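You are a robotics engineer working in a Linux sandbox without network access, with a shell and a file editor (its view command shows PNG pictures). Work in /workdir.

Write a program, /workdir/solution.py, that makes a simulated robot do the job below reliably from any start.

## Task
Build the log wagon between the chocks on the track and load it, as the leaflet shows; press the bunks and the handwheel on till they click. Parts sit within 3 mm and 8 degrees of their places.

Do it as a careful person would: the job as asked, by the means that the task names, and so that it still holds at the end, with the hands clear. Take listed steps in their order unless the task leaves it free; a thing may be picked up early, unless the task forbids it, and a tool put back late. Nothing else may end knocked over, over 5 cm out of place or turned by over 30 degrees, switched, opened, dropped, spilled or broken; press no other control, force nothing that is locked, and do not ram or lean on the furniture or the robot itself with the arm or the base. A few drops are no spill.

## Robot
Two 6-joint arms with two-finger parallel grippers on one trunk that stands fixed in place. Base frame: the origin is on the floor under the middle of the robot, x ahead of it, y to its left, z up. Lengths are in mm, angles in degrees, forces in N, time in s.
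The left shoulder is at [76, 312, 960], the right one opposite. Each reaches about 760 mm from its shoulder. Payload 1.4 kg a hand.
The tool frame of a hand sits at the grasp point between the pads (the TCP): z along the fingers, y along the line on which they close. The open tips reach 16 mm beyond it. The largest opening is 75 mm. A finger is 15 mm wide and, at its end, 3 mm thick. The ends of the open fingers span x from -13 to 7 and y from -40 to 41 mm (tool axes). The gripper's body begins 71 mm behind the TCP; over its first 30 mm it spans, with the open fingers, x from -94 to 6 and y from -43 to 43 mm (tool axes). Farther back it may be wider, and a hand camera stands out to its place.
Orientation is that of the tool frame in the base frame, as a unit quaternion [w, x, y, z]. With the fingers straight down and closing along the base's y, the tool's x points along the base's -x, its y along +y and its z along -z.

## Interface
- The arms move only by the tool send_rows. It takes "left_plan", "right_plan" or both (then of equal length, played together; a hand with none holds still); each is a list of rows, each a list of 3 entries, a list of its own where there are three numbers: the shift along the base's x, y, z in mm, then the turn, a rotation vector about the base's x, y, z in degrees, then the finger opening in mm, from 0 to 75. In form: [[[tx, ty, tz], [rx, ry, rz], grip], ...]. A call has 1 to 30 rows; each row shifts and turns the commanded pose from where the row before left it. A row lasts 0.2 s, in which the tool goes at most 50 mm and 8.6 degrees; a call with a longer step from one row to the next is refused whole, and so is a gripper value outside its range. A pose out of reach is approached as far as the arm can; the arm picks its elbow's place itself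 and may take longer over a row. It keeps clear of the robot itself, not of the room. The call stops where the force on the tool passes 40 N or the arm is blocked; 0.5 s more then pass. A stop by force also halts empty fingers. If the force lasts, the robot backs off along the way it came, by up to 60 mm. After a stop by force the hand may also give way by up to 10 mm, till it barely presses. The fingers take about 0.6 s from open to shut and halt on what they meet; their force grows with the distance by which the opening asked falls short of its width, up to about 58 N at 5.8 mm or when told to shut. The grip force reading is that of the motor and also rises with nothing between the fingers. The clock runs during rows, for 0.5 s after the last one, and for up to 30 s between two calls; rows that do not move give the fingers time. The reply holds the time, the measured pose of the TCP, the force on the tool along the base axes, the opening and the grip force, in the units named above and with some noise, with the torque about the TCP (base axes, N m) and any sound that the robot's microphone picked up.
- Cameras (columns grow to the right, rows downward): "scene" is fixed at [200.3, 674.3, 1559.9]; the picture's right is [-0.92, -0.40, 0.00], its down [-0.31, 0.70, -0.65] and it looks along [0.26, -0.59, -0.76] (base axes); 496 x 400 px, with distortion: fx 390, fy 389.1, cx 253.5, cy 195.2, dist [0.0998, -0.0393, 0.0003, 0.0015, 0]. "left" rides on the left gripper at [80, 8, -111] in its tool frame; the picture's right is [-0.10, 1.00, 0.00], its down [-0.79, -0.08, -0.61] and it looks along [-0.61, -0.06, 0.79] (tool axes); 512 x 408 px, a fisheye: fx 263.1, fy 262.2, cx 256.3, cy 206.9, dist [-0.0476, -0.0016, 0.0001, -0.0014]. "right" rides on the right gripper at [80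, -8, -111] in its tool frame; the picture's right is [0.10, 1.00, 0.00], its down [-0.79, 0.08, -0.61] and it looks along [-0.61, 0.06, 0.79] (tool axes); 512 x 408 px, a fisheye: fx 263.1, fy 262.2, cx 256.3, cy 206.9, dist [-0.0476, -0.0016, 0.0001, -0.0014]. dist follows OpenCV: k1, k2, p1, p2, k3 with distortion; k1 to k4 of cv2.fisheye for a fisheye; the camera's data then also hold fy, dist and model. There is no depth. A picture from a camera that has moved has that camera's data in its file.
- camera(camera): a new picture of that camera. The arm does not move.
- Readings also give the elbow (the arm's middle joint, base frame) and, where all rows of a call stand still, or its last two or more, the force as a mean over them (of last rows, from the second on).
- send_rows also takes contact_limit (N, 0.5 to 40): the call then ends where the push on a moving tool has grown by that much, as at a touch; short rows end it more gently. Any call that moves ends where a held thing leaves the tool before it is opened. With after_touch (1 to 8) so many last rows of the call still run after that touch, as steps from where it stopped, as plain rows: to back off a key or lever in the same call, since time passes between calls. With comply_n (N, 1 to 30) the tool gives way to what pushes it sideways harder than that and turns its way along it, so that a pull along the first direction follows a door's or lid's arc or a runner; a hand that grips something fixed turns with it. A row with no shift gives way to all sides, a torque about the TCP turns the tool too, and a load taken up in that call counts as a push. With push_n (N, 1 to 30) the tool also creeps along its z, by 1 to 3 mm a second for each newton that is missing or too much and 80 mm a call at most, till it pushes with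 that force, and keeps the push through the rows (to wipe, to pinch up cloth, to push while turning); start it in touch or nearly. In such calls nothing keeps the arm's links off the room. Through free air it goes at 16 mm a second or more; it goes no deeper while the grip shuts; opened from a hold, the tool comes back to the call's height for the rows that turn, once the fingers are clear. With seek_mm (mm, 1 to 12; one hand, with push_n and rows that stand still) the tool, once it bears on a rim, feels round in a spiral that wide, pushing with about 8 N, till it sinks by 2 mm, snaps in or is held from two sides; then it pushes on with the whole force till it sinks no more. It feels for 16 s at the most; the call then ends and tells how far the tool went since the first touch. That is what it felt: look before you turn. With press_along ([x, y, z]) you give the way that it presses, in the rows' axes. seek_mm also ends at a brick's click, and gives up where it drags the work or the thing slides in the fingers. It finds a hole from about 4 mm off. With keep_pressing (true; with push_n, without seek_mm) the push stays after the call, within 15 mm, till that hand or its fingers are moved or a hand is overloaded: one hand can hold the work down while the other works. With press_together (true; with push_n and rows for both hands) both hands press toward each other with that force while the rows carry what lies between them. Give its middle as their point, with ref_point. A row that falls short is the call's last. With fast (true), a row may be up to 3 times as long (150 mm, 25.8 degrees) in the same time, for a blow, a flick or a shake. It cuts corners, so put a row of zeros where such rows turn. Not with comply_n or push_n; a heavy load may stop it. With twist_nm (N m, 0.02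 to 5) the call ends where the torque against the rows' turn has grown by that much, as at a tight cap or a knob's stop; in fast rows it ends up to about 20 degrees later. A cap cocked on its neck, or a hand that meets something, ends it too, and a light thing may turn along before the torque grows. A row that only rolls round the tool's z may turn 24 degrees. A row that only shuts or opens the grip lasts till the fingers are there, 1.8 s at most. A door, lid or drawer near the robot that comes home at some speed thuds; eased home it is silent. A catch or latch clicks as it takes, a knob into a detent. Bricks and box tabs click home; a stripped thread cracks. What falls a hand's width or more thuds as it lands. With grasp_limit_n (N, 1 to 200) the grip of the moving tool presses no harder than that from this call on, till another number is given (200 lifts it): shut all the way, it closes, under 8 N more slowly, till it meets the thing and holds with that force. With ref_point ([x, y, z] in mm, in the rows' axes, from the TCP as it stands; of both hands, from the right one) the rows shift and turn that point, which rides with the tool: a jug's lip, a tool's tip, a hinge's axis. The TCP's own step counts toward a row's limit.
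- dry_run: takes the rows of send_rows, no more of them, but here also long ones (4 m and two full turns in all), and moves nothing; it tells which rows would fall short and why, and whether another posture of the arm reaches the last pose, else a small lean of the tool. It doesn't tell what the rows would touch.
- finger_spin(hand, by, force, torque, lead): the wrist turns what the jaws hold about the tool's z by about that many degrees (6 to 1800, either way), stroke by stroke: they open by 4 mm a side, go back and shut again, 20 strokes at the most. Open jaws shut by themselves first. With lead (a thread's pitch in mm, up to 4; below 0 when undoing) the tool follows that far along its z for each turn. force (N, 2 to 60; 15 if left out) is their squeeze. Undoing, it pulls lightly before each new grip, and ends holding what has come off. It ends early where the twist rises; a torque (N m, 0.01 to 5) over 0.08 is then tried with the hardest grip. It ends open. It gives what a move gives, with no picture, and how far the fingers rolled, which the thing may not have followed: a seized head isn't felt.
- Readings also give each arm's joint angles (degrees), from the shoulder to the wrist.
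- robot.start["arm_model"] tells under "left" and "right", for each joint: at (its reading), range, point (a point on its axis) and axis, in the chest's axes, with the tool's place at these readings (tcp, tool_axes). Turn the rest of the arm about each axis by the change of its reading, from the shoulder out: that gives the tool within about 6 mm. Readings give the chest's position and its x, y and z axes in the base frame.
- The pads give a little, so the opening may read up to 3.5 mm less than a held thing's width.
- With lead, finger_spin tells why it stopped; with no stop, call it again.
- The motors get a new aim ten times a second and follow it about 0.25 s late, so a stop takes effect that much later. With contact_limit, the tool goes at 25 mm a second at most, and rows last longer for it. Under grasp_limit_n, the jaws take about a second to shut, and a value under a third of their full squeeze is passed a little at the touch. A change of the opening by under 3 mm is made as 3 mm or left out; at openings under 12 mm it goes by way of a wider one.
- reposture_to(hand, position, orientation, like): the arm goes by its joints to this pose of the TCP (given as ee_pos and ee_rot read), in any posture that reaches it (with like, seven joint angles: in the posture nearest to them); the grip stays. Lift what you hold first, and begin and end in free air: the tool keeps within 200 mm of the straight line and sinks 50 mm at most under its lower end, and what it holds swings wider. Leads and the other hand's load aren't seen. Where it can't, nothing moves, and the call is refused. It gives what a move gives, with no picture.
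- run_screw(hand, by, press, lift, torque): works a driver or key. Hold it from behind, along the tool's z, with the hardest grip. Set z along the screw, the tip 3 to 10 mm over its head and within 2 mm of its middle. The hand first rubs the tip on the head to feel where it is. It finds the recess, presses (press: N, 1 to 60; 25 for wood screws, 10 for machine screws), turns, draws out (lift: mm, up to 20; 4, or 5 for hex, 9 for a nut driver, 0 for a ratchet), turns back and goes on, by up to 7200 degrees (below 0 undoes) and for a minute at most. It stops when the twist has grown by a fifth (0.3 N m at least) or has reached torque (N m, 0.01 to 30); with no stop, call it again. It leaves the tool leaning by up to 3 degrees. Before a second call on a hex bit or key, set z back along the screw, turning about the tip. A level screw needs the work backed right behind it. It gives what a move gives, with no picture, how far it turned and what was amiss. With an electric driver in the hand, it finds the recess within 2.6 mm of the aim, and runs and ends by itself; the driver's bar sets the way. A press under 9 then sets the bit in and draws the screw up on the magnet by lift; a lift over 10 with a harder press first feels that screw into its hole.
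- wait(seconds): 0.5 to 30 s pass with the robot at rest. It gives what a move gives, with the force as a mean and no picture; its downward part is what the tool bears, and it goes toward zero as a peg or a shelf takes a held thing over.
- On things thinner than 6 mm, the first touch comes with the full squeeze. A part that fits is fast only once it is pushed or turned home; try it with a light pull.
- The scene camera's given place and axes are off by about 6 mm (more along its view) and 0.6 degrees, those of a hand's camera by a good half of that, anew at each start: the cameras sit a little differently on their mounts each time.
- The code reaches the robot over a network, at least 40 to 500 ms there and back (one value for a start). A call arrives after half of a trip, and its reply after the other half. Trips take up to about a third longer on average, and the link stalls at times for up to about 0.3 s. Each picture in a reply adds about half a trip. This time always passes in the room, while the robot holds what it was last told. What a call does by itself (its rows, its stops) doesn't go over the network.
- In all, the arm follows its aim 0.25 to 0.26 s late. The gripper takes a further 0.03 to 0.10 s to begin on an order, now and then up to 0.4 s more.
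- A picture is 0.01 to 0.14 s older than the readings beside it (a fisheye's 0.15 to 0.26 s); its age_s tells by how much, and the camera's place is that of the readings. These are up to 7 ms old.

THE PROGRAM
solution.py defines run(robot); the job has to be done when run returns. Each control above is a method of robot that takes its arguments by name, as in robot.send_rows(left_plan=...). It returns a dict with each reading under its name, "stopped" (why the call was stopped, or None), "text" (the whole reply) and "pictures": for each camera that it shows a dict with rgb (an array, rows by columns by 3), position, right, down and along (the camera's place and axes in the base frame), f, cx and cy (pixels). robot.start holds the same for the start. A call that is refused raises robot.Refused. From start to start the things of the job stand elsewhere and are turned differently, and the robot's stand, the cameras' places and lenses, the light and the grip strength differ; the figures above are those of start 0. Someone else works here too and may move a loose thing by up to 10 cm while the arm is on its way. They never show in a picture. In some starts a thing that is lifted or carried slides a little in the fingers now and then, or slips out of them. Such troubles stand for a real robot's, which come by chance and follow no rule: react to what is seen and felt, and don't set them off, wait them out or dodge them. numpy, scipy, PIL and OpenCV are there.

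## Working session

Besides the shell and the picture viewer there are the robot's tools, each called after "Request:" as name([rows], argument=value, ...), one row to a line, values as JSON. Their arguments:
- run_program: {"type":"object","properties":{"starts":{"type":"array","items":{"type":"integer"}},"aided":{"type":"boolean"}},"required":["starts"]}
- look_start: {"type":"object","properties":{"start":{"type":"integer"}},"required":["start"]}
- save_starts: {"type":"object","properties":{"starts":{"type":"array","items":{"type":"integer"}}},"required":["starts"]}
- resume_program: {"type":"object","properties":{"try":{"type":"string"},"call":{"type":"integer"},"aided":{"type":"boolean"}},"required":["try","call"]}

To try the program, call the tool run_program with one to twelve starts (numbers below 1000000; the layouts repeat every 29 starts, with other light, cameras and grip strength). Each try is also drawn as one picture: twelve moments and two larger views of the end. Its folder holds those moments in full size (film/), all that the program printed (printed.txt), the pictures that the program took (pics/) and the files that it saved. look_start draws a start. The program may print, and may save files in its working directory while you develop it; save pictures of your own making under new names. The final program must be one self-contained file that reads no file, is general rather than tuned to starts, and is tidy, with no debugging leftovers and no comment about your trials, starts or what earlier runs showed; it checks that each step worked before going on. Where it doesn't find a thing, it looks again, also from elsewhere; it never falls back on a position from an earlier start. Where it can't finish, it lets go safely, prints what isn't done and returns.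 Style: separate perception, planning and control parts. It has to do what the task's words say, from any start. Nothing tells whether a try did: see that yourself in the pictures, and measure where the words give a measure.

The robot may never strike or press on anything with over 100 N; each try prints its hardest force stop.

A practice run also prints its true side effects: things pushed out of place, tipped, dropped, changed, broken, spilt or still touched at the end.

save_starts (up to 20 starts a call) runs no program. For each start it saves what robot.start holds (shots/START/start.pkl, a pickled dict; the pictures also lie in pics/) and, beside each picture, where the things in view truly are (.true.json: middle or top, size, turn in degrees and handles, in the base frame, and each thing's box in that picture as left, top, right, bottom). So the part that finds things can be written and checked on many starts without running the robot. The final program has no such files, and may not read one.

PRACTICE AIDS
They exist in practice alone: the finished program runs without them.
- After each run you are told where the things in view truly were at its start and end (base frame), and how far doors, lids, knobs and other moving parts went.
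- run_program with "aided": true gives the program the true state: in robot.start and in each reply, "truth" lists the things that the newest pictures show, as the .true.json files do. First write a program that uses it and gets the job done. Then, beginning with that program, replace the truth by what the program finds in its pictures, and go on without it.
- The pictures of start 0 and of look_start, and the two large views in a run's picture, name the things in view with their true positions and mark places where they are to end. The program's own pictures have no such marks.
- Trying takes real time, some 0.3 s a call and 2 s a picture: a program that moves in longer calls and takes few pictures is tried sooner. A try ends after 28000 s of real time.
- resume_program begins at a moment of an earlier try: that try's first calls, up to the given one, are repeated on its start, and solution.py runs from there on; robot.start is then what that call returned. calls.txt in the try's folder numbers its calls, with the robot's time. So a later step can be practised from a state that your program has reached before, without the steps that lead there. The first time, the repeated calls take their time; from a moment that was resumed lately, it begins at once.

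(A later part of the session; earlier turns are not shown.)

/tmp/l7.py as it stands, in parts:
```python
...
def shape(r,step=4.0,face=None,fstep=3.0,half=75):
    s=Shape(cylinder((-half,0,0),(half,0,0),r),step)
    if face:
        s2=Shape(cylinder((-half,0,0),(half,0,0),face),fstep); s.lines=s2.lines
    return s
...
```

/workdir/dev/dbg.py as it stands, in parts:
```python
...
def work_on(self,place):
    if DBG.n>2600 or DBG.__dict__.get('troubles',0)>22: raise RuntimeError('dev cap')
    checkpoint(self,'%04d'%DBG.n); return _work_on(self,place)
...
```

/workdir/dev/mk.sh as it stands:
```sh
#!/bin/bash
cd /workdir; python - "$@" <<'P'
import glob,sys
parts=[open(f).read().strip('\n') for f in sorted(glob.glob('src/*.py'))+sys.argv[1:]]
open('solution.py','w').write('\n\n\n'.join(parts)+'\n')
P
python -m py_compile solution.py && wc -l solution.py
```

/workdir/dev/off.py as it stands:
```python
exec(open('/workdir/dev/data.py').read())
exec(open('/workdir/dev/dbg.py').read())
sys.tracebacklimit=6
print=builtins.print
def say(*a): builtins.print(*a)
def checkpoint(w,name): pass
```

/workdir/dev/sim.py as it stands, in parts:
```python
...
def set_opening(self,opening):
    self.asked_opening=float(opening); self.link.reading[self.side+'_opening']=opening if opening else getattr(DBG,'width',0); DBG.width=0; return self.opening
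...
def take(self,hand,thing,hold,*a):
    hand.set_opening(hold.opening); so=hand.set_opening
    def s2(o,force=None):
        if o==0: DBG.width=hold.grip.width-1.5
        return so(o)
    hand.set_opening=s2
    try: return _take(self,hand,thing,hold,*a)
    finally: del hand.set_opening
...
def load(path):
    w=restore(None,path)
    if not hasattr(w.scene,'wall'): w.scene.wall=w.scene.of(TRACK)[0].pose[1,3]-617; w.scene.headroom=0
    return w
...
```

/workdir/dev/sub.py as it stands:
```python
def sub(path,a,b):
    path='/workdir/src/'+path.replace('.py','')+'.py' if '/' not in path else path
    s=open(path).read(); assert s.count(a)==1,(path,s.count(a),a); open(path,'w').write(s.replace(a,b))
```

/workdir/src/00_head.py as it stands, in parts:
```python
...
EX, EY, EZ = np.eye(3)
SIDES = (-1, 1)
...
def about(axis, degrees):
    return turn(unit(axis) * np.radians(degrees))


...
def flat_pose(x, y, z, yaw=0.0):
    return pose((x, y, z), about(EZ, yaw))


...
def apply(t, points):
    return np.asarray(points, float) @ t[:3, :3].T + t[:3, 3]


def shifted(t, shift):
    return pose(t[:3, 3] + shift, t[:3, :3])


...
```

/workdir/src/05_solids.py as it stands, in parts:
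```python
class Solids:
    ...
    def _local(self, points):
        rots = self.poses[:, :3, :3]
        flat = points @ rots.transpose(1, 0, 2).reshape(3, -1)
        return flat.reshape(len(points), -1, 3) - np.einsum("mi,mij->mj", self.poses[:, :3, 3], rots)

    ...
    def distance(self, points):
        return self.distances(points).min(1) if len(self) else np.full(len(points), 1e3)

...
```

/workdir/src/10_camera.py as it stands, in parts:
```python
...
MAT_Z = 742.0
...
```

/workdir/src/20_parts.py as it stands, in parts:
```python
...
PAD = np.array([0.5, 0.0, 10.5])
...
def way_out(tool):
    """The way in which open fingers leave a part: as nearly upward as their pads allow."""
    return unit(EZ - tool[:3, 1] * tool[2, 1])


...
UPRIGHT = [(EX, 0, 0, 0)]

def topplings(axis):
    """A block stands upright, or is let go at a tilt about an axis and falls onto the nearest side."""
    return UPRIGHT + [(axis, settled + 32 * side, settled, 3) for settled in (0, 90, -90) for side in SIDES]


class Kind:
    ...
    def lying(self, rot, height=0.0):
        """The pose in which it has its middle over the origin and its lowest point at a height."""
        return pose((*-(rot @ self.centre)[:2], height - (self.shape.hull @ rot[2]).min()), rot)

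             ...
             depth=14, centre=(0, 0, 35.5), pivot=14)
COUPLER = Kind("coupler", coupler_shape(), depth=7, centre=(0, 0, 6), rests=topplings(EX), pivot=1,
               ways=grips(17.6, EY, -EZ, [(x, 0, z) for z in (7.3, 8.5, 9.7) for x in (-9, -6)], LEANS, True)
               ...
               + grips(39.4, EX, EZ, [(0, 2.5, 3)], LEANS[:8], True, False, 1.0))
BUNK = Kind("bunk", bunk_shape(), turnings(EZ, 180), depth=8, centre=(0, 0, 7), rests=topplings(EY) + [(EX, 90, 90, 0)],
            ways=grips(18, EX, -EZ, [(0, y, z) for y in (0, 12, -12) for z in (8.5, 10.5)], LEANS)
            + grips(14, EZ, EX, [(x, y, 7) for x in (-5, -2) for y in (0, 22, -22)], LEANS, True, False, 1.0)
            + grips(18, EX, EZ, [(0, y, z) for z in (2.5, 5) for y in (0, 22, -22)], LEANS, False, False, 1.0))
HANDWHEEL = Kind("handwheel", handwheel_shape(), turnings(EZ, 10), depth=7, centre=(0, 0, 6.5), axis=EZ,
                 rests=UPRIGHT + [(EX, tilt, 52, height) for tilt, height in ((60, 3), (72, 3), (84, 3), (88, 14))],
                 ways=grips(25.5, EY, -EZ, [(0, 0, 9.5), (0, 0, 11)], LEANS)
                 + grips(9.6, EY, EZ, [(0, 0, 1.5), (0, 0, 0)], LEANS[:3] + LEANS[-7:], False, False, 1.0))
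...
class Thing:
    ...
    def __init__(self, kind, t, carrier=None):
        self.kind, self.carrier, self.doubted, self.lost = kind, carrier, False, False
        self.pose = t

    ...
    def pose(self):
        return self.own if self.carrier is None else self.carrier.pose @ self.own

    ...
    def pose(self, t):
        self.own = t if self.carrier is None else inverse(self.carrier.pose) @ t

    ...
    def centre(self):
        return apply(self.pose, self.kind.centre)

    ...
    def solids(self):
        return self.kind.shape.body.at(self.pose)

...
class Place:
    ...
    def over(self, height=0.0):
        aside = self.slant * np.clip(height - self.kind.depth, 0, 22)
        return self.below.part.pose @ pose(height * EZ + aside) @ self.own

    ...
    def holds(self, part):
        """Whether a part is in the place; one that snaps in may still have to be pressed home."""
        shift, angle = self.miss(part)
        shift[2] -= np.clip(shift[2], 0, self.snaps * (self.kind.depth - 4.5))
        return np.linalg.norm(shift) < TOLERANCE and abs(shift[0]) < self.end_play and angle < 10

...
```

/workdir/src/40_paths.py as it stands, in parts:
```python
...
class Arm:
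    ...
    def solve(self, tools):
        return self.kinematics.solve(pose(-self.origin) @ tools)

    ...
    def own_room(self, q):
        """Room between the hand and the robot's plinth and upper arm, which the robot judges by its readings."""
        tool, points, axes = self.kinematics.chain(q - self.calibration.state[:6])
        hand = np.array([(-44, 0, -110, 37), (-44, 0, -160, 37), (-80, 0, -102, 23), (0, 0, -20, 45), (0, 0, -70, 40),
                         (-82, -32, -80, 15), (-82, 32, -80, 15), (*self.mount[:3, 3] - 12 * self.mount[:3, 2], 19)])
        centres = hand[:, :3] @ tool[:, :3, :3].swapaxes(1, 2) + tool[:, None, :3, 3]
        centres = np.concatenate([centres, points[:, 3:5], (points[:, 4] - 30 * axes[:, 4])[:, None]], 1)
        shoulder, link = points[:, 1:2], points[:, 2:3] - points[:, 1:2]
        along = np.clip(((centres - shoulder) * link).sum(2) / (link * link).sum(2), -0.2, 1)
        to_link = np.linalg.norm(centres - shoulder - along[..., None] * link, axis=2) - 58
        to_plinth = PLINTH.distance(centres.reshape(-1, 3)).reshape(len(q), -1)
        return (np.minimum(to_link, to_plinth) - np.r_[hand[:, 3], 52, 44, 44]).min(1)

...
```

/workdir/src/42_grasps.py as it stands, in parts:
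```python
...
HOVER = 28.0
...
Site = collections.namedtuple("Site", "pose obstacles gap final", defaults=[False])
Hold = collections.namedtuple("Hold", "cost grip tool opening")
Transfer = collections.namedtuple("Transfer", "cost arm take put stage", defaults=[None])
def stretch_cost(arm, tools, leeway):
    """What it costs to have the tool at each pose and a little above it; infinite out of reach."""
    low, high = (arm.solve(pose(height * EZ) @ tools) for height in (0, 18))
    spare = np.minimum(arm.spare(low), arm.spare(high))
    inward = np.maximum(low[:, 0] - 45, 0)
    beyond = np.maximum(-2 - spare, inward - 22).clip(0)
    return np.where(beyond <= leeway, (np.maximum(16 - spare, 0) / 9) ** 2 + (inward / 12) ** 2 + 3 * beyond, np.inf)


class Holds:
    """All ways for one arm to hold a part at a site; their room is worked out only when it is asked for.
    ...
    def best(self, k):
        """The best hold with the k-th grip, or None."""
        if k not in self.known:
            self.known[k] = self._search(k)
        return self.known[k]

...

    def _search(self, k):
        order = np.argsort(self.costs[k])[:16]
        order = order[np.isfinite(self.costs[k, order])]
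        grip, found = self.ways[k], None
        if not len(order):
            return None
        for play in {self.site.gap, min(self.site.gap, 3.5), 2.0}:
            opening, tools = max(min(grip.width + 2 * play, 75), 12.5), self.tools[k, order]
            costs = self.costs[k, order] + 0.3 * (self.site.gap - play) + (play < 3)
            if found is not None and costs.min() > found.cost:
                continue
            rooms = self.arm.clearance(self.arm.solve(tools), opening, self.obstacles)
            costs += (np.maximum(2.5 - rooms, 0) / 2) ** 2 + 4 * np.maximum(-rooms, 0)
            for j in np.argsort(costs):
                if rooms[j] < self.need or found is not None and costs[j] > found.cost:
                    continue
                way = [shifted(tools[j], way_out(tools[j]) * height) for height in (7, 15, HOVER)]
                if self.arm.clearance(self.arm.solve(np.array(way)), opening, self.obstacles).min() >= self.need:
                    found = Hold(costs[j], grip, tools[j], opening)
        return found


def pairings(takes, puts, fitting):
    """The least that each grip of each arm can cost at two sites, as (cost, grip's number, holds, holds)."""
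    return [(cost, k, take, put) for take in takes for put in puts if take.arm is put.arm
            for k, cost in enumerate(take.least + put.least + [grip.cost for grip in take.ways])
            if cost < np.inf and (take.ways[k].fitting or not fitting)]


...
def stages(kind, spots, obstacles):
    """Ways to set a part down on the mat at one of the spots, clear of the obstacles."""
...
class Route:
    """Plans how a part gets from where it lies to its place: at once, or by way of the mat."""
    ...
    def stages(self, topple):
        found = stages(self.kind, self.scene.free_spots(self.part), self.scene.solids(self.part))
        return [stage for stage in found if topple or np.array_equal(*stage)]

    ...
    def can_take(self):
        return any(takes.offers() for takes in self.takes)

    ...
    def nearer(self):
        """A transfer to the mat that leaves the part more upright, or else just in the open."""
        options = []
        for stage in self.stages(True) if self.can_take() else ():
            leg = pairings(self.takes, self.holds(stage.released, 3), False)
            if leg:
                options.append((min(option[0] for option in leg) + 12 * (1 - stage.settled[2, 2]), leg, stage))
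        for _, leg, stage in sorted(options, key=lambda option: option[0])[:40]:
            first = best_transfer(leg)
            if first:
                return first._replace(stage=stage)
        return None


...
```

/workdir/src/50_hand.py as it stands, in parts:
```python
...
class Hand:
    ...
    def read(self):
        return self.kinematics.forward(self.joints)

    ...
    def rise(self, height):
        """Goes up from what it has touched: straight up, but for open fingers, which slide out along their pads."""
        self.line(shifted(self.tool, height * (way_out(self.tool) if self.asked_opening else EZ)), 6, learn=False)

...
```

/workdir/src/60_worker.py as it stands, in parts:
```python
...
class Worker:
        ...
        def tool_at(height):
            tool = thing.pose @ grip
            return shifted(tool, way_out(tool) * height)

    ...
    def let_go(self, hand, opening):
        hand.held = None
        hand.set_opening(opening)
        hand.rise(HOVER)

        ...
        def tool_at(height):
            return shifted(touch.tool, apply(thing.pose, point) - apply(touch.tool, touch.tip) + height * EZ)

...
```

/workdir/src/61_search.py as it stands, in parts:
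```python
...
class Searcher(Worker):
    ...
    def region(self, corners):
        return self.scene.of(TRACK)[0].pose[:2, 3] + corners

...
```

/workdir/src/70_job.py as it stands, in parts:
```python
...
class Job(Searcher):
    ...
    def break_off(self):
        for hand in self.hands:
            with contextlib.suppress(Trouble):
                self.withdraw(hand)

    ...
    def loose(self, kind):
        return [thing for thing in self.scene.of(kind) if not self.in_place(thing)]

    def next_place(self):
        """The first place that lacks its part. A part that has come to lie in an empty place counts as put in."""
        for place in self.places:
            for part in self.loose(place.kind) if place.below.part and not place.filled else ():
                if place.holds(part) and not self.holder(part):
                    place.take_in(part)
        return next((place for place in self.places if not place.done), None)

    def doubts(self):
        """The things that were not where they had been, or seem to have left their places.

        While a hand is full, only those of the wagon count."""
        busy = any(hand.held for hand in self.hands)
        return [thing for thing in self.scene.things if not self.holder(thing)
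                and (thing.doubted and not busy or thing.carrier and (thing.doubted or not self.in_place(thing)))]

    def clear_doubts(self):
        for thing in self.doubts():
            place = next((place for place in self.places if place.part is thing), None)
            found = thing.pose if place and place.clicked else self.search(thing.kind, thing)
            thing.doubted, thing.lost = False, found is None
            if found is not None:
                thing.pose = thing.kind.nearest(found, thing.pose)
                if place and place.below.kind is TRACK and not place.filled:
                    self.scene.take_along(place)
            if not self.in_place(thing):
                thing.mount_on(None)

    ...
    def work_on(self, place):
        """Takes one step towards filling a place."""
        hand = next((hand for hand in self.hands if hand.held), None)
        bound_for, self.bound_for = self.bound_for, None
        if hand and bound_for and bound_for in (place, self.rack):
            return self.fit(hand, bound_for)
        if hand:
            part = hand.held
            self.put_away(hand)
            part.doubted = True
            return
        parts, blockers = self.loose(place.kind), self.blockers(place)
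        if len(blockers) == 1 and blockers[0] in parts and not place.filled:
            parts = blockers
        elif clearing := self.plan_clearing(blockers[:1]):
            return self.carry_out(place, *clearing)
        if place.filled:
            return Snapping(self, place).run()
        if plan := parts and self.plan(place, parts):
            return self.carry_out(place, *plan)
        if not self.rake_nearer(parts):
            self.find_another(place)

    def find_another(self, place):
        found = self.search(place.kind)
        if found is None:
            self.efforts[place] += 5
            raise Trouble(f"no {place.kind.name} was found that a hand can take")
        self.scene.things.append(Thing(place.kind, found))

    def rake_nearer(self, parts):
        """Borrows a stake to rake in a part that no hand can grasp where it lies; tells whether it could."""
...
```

```bash
cd /workdir; cat /tmp/sim/84.txt | tail -12; cat /tmp/sim/83.txt | tail -5; grep -E "PLAN.*bunk" /tmp/sim/86.txt /tmp/sim/76.txt runs/065_start84/log.txt | cut -c1-200; grep -n "handwheel" runs/065_start83/log.txt | grep -E "FIND|PLAN|PRINT|RAKED" | head | cut -c1-160
```

```text
PLAN right coupler [345.81 -22.84 748.  ] right cost 0.7 take [ 0.  0. -1.] 34 put [ 0. -0. -1.] 26 stage None 1.3s
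PLAN left bunk [ 349.43 -391.47  756.6 ] right cost 0.4 take [-0.01 -0.34 -0.94] 34 put [ 0.34 -0.   -0.94] 26 stage None 0.1s
PLAN right bunk [ 259.34 -398.11  751.1 ] right cost 8.0 take [ 0.12 -0.76 -0.64] 21 put [-0.64 -0.   -0.77] 26 stage [ 255.82 -105.84  785.9 ] 5.3s
PLAN right bunk [ 255.83 -112.81  785.9 ] right cost 1.5 take [ 0.    0.82 -0.57] 34 put [ 0.57 -0.   -0.82] 26 stage None 0.2s
PRINT right bunk: no free way for the right arm
PLAN right bunk [ 255.83 -112.81  785.9 ] right cost 3.0 take [ 0.    0.64 -0.77] 34 put [ 0.77 -0.   -0.64] 26 stage None 1.2s
PRINT right bunk: no free way for the right arm
PLAN right bunk [ 255.83 -112.81  785.9 ] right cost 5.1 take [ 0.    0.82 -0.57] 34 put [ 0.57 -0.   -0.82] 26 stage None 2.9s
PRINT right bunk: no free way for the right arm
PLAN right bunk [ 255.83 -112.81  785.9 ] right cost 3.4 take [-0.    0.87 -0.5 ] 34 put [ 0.    0.5  -0.87] 30 stage [ 335.82 -112.84  742.  ] 3.8s
PRINT right bunk: no free way for the right arm
GIVE UP
PLAN stroke NONE
PLAN stroke NONE
PLAN stroke NONE
PLAN stroke NONE
LACKS handwheel
/tmp/sim/86.txt:PLAN left bunk [ 298.14 -352.62  757.12] right cost 1.4 take [ 0.34 -0.01 -0.94] 34 put [ 0.34 -0.   -0.94] 26 stage None 0.2s
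/tmp/sim/86.txt:PLAN right bunk [ 209.98 -330.45  751.1 ] right cost 8.5 take [-0.    0.18 -0.98] 30 put [-0.17  0.84 -0.52] 20 stage [250.16  96.26 742.  ] 14.2s
/tmp/sim/86.txt:PLAN right bunk [250.22  96.36 749.  ] left cost 1.1 take [-0.17  0.   -0.98] 34 put [-0.09 -0.15 -0.98] 30 stage [250.16  96.26 742.  ] 3.1s
/tmp/sim/86.txt:PLAN right bunk [250.18  96.26 749.  ] left cost 0.4 take [-0.17 -0.3  -0.94] 34 put [ 0.34 -0.   -0.94] 26 stage None 0.1s
/tmp/sim/86.txt:PLAN far stake of the right bunk [289.43 200.26 782.16] left cost 0.5 take [ 0.27 -0.42 -0.86] 24 put [ 0.09 -0.49 -0.87] 16 stage None 0.2s
/tmp/sim/86.txt:PLAN far stake of the left bunk [252.45 198.16 782.22] left cost 0.0 take [ 0.04 -0.17 -0.98] 24 put [ 0.03 -0.17 -0.98] 16 stage None 0.2s
/tmp/sim/86.txt:PLAN near stake of the right bunk [326.46 202.28 782.45] left cost 0.1 take [-0.09 -0.33 -0.94] 24 put [-0.12 -0.32 -0.94] 16 stage None 0.2s
/tmp/sim/86.txt:PLAN near stake of the left bunk [363.61 204.34 782.17] left cost 0.0 take [-0.02 -0.18 -0.98] 24 put [ 0.03 -0.17 -0.98] 16 stage None 0.1s
/tmp/sim/76.txt:PLAN left bunk [ 351.76 -202.51  756.78] right cost 0.4 take [ 0.    0.01 -1.  ] 34 put [ 0.  0. -1.] 30 stage [381.04   4.18 742.  ] 4.0s
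/tmp/sim/76.txt:PLAN left bunk [381.05   4.18 749.  ] left cost 0.3 take [ 0.09 -0.15 -0.98] 34 put [ 0.17  0.   -0.98] 26 stage None 1.5s
/tmp/sim/76.txt:PLAN right bunk [ 303.7  -135.1   752.56] right cost 4.5 take [ 0.    0.17 -0.98] 43 put [ 0.15 -0.09 -0.98] 33 stage [379.5    1.13 746.46] 5.0s
/tmp/sim/76.txt:PLAN right bunk [381.05   4.18 752.57] left cost 5.3 take [ 0.1  -0.56 -0.82] 25 put [ 0.34  0.   -0.94] 26 stage None 10.3s
/tmp/sim/76.txt:PLAN far stake of the right bunk [390.6  326.61 782.72] left cost 0.5 take [ 0.05 -0.5  -0.87] 24 put [ 0.47 -0.17 -0.87] 16 stage None 0.2s
/tmp/sim/76.txt:PLAN far stake of the left bunk [353.79 329.18 782.26] left cost 0.1 take [ 0.15 -0.31 -0.94] 24 put [ 0.32 -0.12 -0.94] 16 stage None 0.2s
/tmp/sim/76.txt:PLAN near stake of the right bunk [316.73 331.67 781.95] left cost 0.1 take [ 0.11 -0.33 -0.94] 24 put [ 0.32 -0.12 -0.94] 16 stage None 0.1s
/tmp/sim/76.txt:PLAN near stake of the left bunk [427.41 324.09 782.61] left cost 0.0 take [-0.02  0.17 -0.99] 24 put [ 0.16 -0.06 -0.98] 16 stage None 0.1s
runs/065_start84/log.txt:[325 110s] PLAN left bunk [ 349.43 -391.47  756.6 ] right cost 0.4 take [-0.01 -0.34 -0.94] 34 put [ 0.34 -0.   -0.94] 26 stage None 0.1s
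runs/065_start84/log.txt:[390 124s] PLAN right bunk [ 259.34 -398.11  751.1 ] right cost 10.2 take [ 0.01  0.   -1.  ] 30 put [ 0.42  0.73 -0.53] 20 stage [335.82 -22.84 742.  ] 2.3s
runs/065_start84/log.txt:[422 129s] PLAN right bunk [334.8  -26.69 748.92] right cost 0.3 take [ 0.15 -0.08 -0.98] 34 put [ 0.18 -0.   -0.98] 26 stage None 0.1s
runs/065_start84/log.txt:[557 153s] PLAN far stake of the right bunk [397.59 217.86 782.3 ] left cost 0.5 take [ 0.1  -0.49 -0.86] 24 put [ 0.39 -0.32 -0.86] 16 stage None 0.3s
runs/065_start84/log.txt:[606 164s] PLAN far stake of the left bunk [360.71 216.8  782.45] left cost 0.1 take [ 0.14 -0.32 -0.94] 24 put [ 0.34 -0.   -0.94] 16 stage None 0.2s
runs/065_start84/log.txt:[660 172s] PLAN near stake of the right bunk [323.63 215.7  782.16] left cost 0.1 take [ 0.17 -0.3  -0.94] 24 put [ 0.11 -0.34 -0.93] 16 stage None 0.1s
runs/065_start84/log.txt:[711 179s] PLAN near stake of the left bunk [286.62 214.67 782.41] left cost 0.0 take [-0.08 -0.15 -0.99] 24 put [ 0.16  0.06 -0.99] 16 stage None 0.1s
42:[41 25s] FIND handwheel 1 9 views -> [array([593.77, 273.9 , 748.98])] 0
482:[508 145s] PLAN handwheel NONE 4.0s
504:[521 177s] FIND handwheel 1 6 views -> [] 3
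517:[529 201s] FIND handwheel 1 10 views -> [] 1
532:[539 229s] FIND handwheel 1 15 views -> [] 3
547:[556 239s] FIND handwheel 1 8 views -> [] 9
552:[564 244s] FIND handwheel 1 12 views -> [] 9
561:[580 250s] FIND handwheel 1 16 views -> [] 9
578:[597 266s] FIND handwheel 1 8 views -> [array([591.23, 272.49, 754.43])] 7
581:[597 275s] PLAN handwheel [591.23 272.49 754.43] left cost 2.5 take [ 0.34 -0.   -0.94] 34 put [ 0.34 -0.   -0.94] 24 stage [405.18 105.39 749.08] 9.3s
```

```bash
cd /workdir; grep -n "HOVER\|Hold(\|let_go\|top_of" src/*.py | cut -c1-190
```

```text
src/42_grasps.py:5:HOVER = 28.0
src/42_grasps.py:71:                way = [shifted(tools[j], way_out(tools[j]) * height) for height in (7, 15, HOVER)]
src/42_grasps.py:73:                    found = Hold(costs[j], grip, tools[j], opening)
src/43_pushes.py:43:    return first_roomy(options, obstacles, np.outer((4, 12, HOVER), EZ), 2)
src/43_pushes.py:46:def top_of(solids, point):
src/43_pushes.py:59:        pressing = union(arm.solids(arm.solve(shifted(hold.tool, height * EZ)), hold.opening) for height in (0, HOVER))
src/43_pushes.py:61:            touch = plan_touch(other, top_of(solids, spot), scene.room + solids + pressing.grown(ARMS_APART))
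src/60_worker.py:103:        self.go(hand, hand.arm.solve(tool_at(HOVER)))
src/60_worker.py:127:    def let_go(self, hand, opening):
src/60_worker.py:130:        hand.rise(HOVER)
src/60_worker.py:145:        self.let_go(hand, hold.opening)
src/60_worker.py:159:            hand.rise(HOVER)
src/62_place.py:28:        self.worker.let_go(self.hand, self.hold.opening)
src/62_place.py:184:        hand.rise(HOVER)
src/62_place.py:185:        helper.rise(HOVER)
```

```bash
cd /workdir; cat > /tmp/e3.py <<'E'
exec(open('/workdir/dev/sub.py').read())
sub('42_grasps','"cost grip tool opening")','"cost grip tool opening hover")')
sub('42_grasps','''                way = [shifted(tools[j], way_out(tools[j]) * height) for height in (7, 15, HOVER)]
''','''                hover = self.hover(tools[j])
                way = [shifted(tools[j], way_out(tools[j]) * height) for height in (7, 15, hover)]
''')
sub('42_grasps','Hold(costs[j], grip, tools[j], opening)','Hold(costs[j], grip, tools[j], opening, hover)')
sub('42_grasps','''    def _search(self, k):
''','''    def hover(self, tool):
        """How far the fingers rise from a hold to be clear of the part."""
        skin = apply(self.site.pose, self.kind.shape.skin) - apply(tool, PAD)
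        return max(HOVER, skin[np.linalg.norm(skin[:, :2], axis=1) < 16, 2].max(initial=0) + 13)

    def _search(self, k):
''')
sub('60_worker','hand.arm.solve(tool_at(HOVER))','hand.arm.solve(tool_at(hold.hover))')
sub('60_worker','''    def let_go(self, hand, opening):
        hand.held = None
        hand.set_opening(opening)
        hand.rise(HOVER)
''','''    def let_go(self, hand, hold):
        hand.held = None
        hand.set_opening(hold.opening)
        hand.rise(hold.hover)
''')
sub('60_worker','self.let_go(hand, hold.opening)','self.let_go(hand, hold)')
sub('62_place','self.worker.let_go(self.hand, self.hold.opening)','self.worker.let_go(self.hand, self.hold)')
sub('62_place','''        hand.set_opening(hold.opening)
        hand.rise(HOVER)
''','''        worker.let_go(hand, hold)
''')
sub('20_parts','''        self.kind, self.carrier, self.doubted, self.lost = kind, carrier, False, False
''','''        self.kind, self.carrier = kind, carrier
        self.doubted = self.inspected = self.lost = False
''')
sub('70_job','''            thing.doubted, thing.lost = False, found is None
''','''            thing.doubted, thing.inspected, thing.lost = False, True, found is None
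''')
sub('70_job','''        if not self.rake_nearer(parts):
            self.find_another(place)
''','''        for part in parts:
            part.doubted = not part.inspected
        if not self.doubts() and not self.rake_nearer(parts):
            self.find_another(place)
''')
E
python3 /tmp/e3.py; cat >> dev/dbg.py <<'E'
_restore7=restore
def restore(robot,path):
    w=_restore7(robot,path)
    for t in w.scene.things: t.inspected=getattr(t,'inspected',False)
    return w
E
dev/mk.sh dev/dbg.py; export OMP_NUM_THREADS=1; (timeout 400 python dev/sim.py runs/065_start84/cp_0390.pkl | head -8 | cut -c1-170) & (cp runs/065_start86/lens.pkl runs/068_start86/; timeout 400 python dev/sim.py runs/068_start86/cp_0520.pkl | head -8 | cut -c1-170); wait
```

```text
3294 solution.py
PLAN right bunk [ 259.34 -398.11  751.1 ] right cost 7.3 take [ 0.12 -0.76 -0.64] 21 put [-0.64 -0.   -0.77] 26 stage [ 255.82 -105.84  785.9 ] 4.2s
PLAN right bunk [ 255.83 -112.81  785.9 ] right cost 1.5 take [ 0.    0.82 -0.57] 34 put [ 0.58 -0.01 -0.82] 26 stage None 0.2s
PLAN handwheel [612.39 190.46 748.86] left cost 0.9 take [ 0.33 -0.41 -0.85] 42 put [ 0.19 -0.54 -0.82] 34 stage None 0.2s
PLAN snapping ('cost 0.0 0.1', [0.15, -0.09, -0.98], [0.0, 0.0, -1.0], [457.0, 39.0, 830.0]) 1.7s
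PLAN far stake of the right bunk [397.59 217.86 782.3 ] left cost 0.5 take [ 0.1  -0.49 -0.86] 24 put [ 0.38 -0.33 -0.86] 16 stage None 0.3s
PLAN far stake of the left bunk [360.71 216.8  782.45] left cost 0.1 take [ 0.14 -0.32 -0.94] 24 put [ 0.12 -0.33 -0.94] 16 stage None 0.2s
PLAN near stake of the right bunk [323.63 215.7  782.16] left cost 0.1 take [ 0.17 -0.3  -0.94] 24 put [ 0.22 -0.27 -0.94] 16 stage None 0.1s
PLAN near stake of the left bunk [286.62 214.67 782.41] left cost 0.0 take [-0.08 -0.15 -0.99] 24 put [ 0.03 -0.17 -0.98] 16 stage None 0.1s
PLAN right bunk [276.7  -17.95 748.96] right cost 4.3 take [-0. -0. -1.] 55 put [-0. -0. -1.] 45 stage [ 300.14 -143.77  756.14] 19.0s
PLAN right bunk [ 300.16 -143.74  749.14] right cost 2.1 take [ 0.17 -0.   -0.98] 34 put [ 0.17 -0.   -0.98] 24 stage [ 300.14 -143.77  756.14] 23.9s
PLAN right bunk [ 300.16 -143.75  749.14] right cost 2.1 take [ 0.17 -0.   -0.98] 34 put [ 0.17 -0.   -0.98] 24 stage [ 300.14 -143.77  756.14] 24.5s
PLAN right bunk [ 300.16 -143.75  749.14] right cost 2.1 take [ 0.17 -0.   -0.98] 34 put [ 0.17 -0.   -0.98] 24 stage [ 300.14 -143.77  756.14] 26.0s
PLAN right bunk [ 300.16 -143.75  749.14] right cost 2.1 take [ 0.17 -0.   -0.98] 34 put [ 0.17 -0.   -0.98] 24 stage [ 300.14 -143.77  756.14] 23.8s
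PLAN right bunk [ 300.16 -143.75  749.14] right cost 2.1 take [ 0.17 -0.   -0.98] 34 put [ 0.17 -0.   -0.98] 24 stage [ 300.14 -143.77  756.14] 23.6s
PLAN right bunk [ 300.16 -143.75  749.14] right cost 2.1 take [ 0.17 -0.   -0.98] 34 put [ 0.17 -0.   -0.98] 24 stage [ 300.14 -143.77  756.14] 24.4s
PLAN right bunk [ 300.16 -143.75  749.14] right cost 2.1 take [ 0.17 -0.   -0.98] 34 put [ 0.17 -0.   -0.98] 24 stage [ 300.14 -143.77  756.14] 23.2sTraceback (most recent call last):
  File "/workdir/dev/sim.py", line 7, in say
    if VERB or s.startswith(('PLAN','PRINT','!!')) or 'PLAN squeeze' in s: builtins.print(s[:190],flush=True)
                                                                           ~~~~~~~~~~~~~~^^^^^^^^^^^^^^^^^^^^
BrokenPipeError: [Errno 32] Broken pipe
Exception ignored on flushing sys.stdout:
BrokenPipeError: [Errno 32] Broken pipe
Exception ignored on flushing sys.stdout:
BrokenPipeError: [Errno 32] Broken pipe
```

```bash
cd /workdir; cat > /tmp/a4.py <<'E'
exec(open('/workdir/dev/off.py').read())
import os; os.chdir('/workdir/runs/068_start86')
w=restore(None,'cp_0520.pkl'); place=w.next_place(); part=w.loose(BUNK)[0]; arms=[h.arm for h in w.hands]
r=Route(arms,part,BUNK,place.over(),w.scene,w.tried)
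G=BUNK.grips
def desc(k):
    g=G[k]; return k,g.width,apply(g.pose,PAD).round(1).tolist(),g.pose[:3,2].round(2).tolist()
for t in r.takes:
    ok=[k for k in range(len(G)) if np.isfinite(t.least[k]) and t.best(k)]
    print(t.arm.side,len(ok)); 
    for k in ok[:60]: print('  ',desc(k),'%.1f'%t.best(k).cost)
E
python3 /tmp/a4.py 2>&1 | tail -70
```

```text
left 7
   (273, 18, [0.0, 0.0, 2.5], [0.0, -0.17, 0.98]) 1.0
   (274, 18, [0.0, 0.0, 2.5], [0.0, 0.0, 1.0]) 0.2
   (290, 18, [0.0, 22.0, 2.5], [0.0, 0.17, 0.98]) 0.3
   (303, 18, [0.0, -22.0, 2.5], [0.0, -0.17, 0.98]) 0.2
   (319, 18, [0.0, 0.0, 5.0], [0.0, 0.0, 1.0]) 0.2
   (335, 18, [0.0, 22.0, 5.0], [0.0, 0.17, 0.98]) 0.4
   (348, 18, [0.0, -22.0, 5.0], [0.0, -0.17, 0.98]) 0.3
right 9
   (273, 18, [0.0, 0.0, 2.5], [0.0, -0.17, 0.98]) 0.9
   (274, 18, [0.0, 0.0, 2.5], [0.0, 0.0, 1.0]) 0.0
   (290, 18, [0.0, 22.0, 2.5], [0.0, 0.17, 0.98]) 0.1
   (302, 18, [0.0, -22.0, 2.5], [0.0, -0.34, 0.94]) 5.6
   (303, 18, [0.0, -22.0, 2.5], [0.0, -0.17, 0.98]) 0.0
   (319, 18, [0.0, 0.0, 5.0], [0.0, 0.0, 1.0]) 0.0
   (335, 18, [0.0, 22.0, 5.0], [0.0, 0.17, 0.98]) 0.1
   (347, 18, [0.0, -22.0, 5.0], [0.0, -0.34, 0.94]) 5.8
   (348, 18, [0.0, -22.0, 5.0], [0.0, -0.17, 0.98]) 0.1
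```

```bash
cd /workdir; cat > /tmp/e4.py <<'E'
exec(open('/workdir/dev/sub.py').read())
sub('42_grasps','''    beyond = np.maximum(-2 - spare, inward - 22).clip(0)
    return np.where(beyond <= leeway, (np.maximum(16 - spare, 0) / 9) ** 2 + (inward / 12) ** 2 + 3 * beyond, np.inf)
''','''    beyond = np.maximum(-2 - spare, inward - 22).clip(0)
    reached = beyond <= leeway
    reached[reached] = arm.own_room(low[reached]) >= -leeway
    return np.where(reached, (np.maximum(16 - spare, 0) / 9) ** 2 + (inward / 12) ** 2 + 3 * beyond, np.inf)
''')
sub('40_paths','''PLINTH.distance(centres.reshape(-1, 3)).reshape(len(q), -1)''','''PLINTH.distance(centres.reshape(-1, 3)).reshape(centres.shape[:2])''')
sub('05_solids','''flat.reshape(len(points), -1, 3)''','''flat.reshape(len(points), len(self), 3)''')
sub('42_grasps','''        """A transfer to the mat that leaves the part more upright, or else just in the open."""
        options = []
        for stage in self.stages(True) if self.can_take() else ():
            leg = pairings(self.takes, self.holds(stage.released, 3), False)
            if leg:
                options.append((min(option[0] for option in leg) + 12 * (1 - stage.settled[2, 2]), leg, stage))
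''','''        """A transfer to the mat that leaves the part as upright as it can be, and where there are many ways to take it."""
        options = []
        for stage in self.stages(True) if self.can_take() else ():
            leg = pairings(self.takes, self.holds(stage.released, 3), False)
            if leg:
                ways = sum((holds.least < 6).sum() for holds in self.holds(stage.settled, 6))
                options.append((min(option[0] for option in leg) + 12 * (1 - stage.settled[2, 2]) - 3 * np.log1p(ways), leg, stage))
''')
sub('20_parts','''def topplings(axis):
    """A block stands upright, or is let go at a tilt about an axis and falls onto the nearest side."""
    return UPRIGHT + [(axis, settled + 32 * side, settled, 3) for settled in (0, 90, -90) for side in SIDES]
''','''def topplings(axis, angles):
    """A block stands upright, or is let go at a tilt about an axis and falls to the nearest of these angles."""
    return UPRIGHT + [(axis, settled + 32 * side, settled, 3) for settled in angles for side in SIDES]
''')
sub('20_parts','rests=topplings(EX), pivot=1','rests=topplings(EX, (0, 90, -90)), pivot=1')
sub('20_parts','''centre=(0, 0, 7), rests=topplings(EY) + [(EX, 90, 90, 0)],''','''centre=(0, 0, 7),
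            rests=topplings(EY, [0]) + [(EX, 90, 90, 0), (EX, 180, 180, 0)],''')
E
python3 /tmp/e4.py; dev/mk.sh dev/dbg.py; cat > dev/topsim.py <<'E'
# python dev/topsim.py CP KIND N : random toppled poses of the next part; counts legs
import sys; ARGS=sys.argv[1:]; sys.argv=sys.argv[:1]
exec(open('/workdir/dev/sim.py').read())
rng=np.random.default_rng(int(ARGS[2]))
def say(*a):
    s=' '.join(str(x) for x in a)
    if s.startswith(('PRINT','!!')): builtins.print('      ',s[:150],flush=True)
for trial in range(int(ARGS[1])):
    w=load(ARGS[0]); place=w.next_place(); part=w.loose(place.kind)[0]; kind=part.kind
    for o in w.loose(kind)[1:]: w.scene.things.remove(o)
    axis={'bunk':EY,'coupler':EX,'handwheel':EX}[kind.name]
    ang=rng.choice([90,180,180,-90]) if kind is not HANDWHEEL else rng.choice([52,180])
    while True:
        p=w.region(np.array([rng.uniform(-230,-60),rng.uniform(-330,250)])); yaw=rng.uniform(0,360)
        part.pose=flat_pose(*p,MAT_Z,yaw)@kind.lying(about(axis,ang))
        if p[0]>215 and w.scene.solids(part).distance(apply(part.pose,kind.shape.skin)).min()>10: break
    t0=time.process_time(); legs=[]
    for k in range(6):
        try:
            if part.doubted: w.clear_doubts()
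            w.work_on(place)
        except Trouble as e: legs.append('T:'+str(e)[:30]); w.break_off(); continue
        except SystemExit: legs.append('LACK'); break
        if place.filled: legs.append('in'); break
        legs.append('%.1f@%d,%d'%(part.pose[2,2],*part.centre[:2]))
    builtins.print(kind.name,p.round(),'yaw %.0f'%yaw,ang,legs,'%.0fs'%(time.process_time()-t0),flush=True)
E
export OMP_NUM_THREADS=1; (timeout 550 python dev/topsim.py runs/068_start86/cp_0520.pkl 12 1 2>&1 | cut -c1-170 > /tmp/t1.txt) & (timeout 550 python dev/topsim.py runs/065_start84/cp_0390.pkl 12 2 2>&1| cut -c1-170 > /tmp/t2.txt); wait; cat /tmp/t1.txt /tmp/t2.txt
```

```text
3298 solution.py
bunk [244. -88.] yaw 298 180 ['0.0@300,-143', 'in'] 3s
bunk [260. -14.] yaw 10 180 ['0.0@300,-143', 'in'] 3s
bunk [ 282. -142.] yaw 284 -90 ['1.0@250,-93', 'in'] 5s
bunk [242. -70.] yaw 48 -90 ['0.0@250,96', 'in'] 4s
bunk [ 225. -181.] yaw 270 180 ['0.0@300,46', 'in'] 3s
bunk [238. -52.] yaw 353 180 ['0.0@300,-143', 'in'] 3s
bunk [281. -67.] yaw 22 180 ['0.0@300,-143', 'in'] 3s
bunk [278. 104.] yaw 53 -90 ['1.0@250,96', 'in'] 8s
bunk [307. 123.] yaw 69 180 ['-1.0@300,46', '0.0@300,-143', 'in'] 9s
bunk [301.  84.] yaw 301 -90 ['0.0@250,96', 'in'] 5s
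bunk [227.  38.] yaw 290 -90 ['0.0@250,-93', 'in'] 3s
bunk [233. 113.] yaw 76 180 ['0.0@300,-143', 'in'] 2s
bunk [328.  80.] yaw 68 -90 ['0.0@255,37', 'in'] 3s
bunk [340. -97.] yaw 228 180 ['0.0@335,-112', 'in'] 4s
bunk [ 342. -115.] yaw 67 -90 ['0.0@255,37', 'in'] 3s
bunk [285. -46.] yaw 321 -90 ['0.0@255,37', 'in'] 3s
bunk [314.   2.] yaw 310 -90 ['0.0@255,-112', 'in'] 5s
bunk [284. -39.] yaw 78 -90 ['1.0@335,-22', 'in'] 6s
bunk [233.  65.] yaw 164 180 ['0.0@335,-112', 'in'] 2s
bunk [257.   8.] yaw 41 90 ['0.0@255,-112', 'in'] 2s
bunk [309.  17.] yaw 181 90 ['0.0@255,37', 'in'] 3s
bunk [331. -49.] yaw 347 90 ['0.0@255,-112', 'in'] 2s
bunk [343. -21.] yaw 15 180 ['0.0@335,-112', 'in'] 4s
bunk [ 228. -170.] yaw 4 90 ['1.0@255,-112', 'in'] 3s
```

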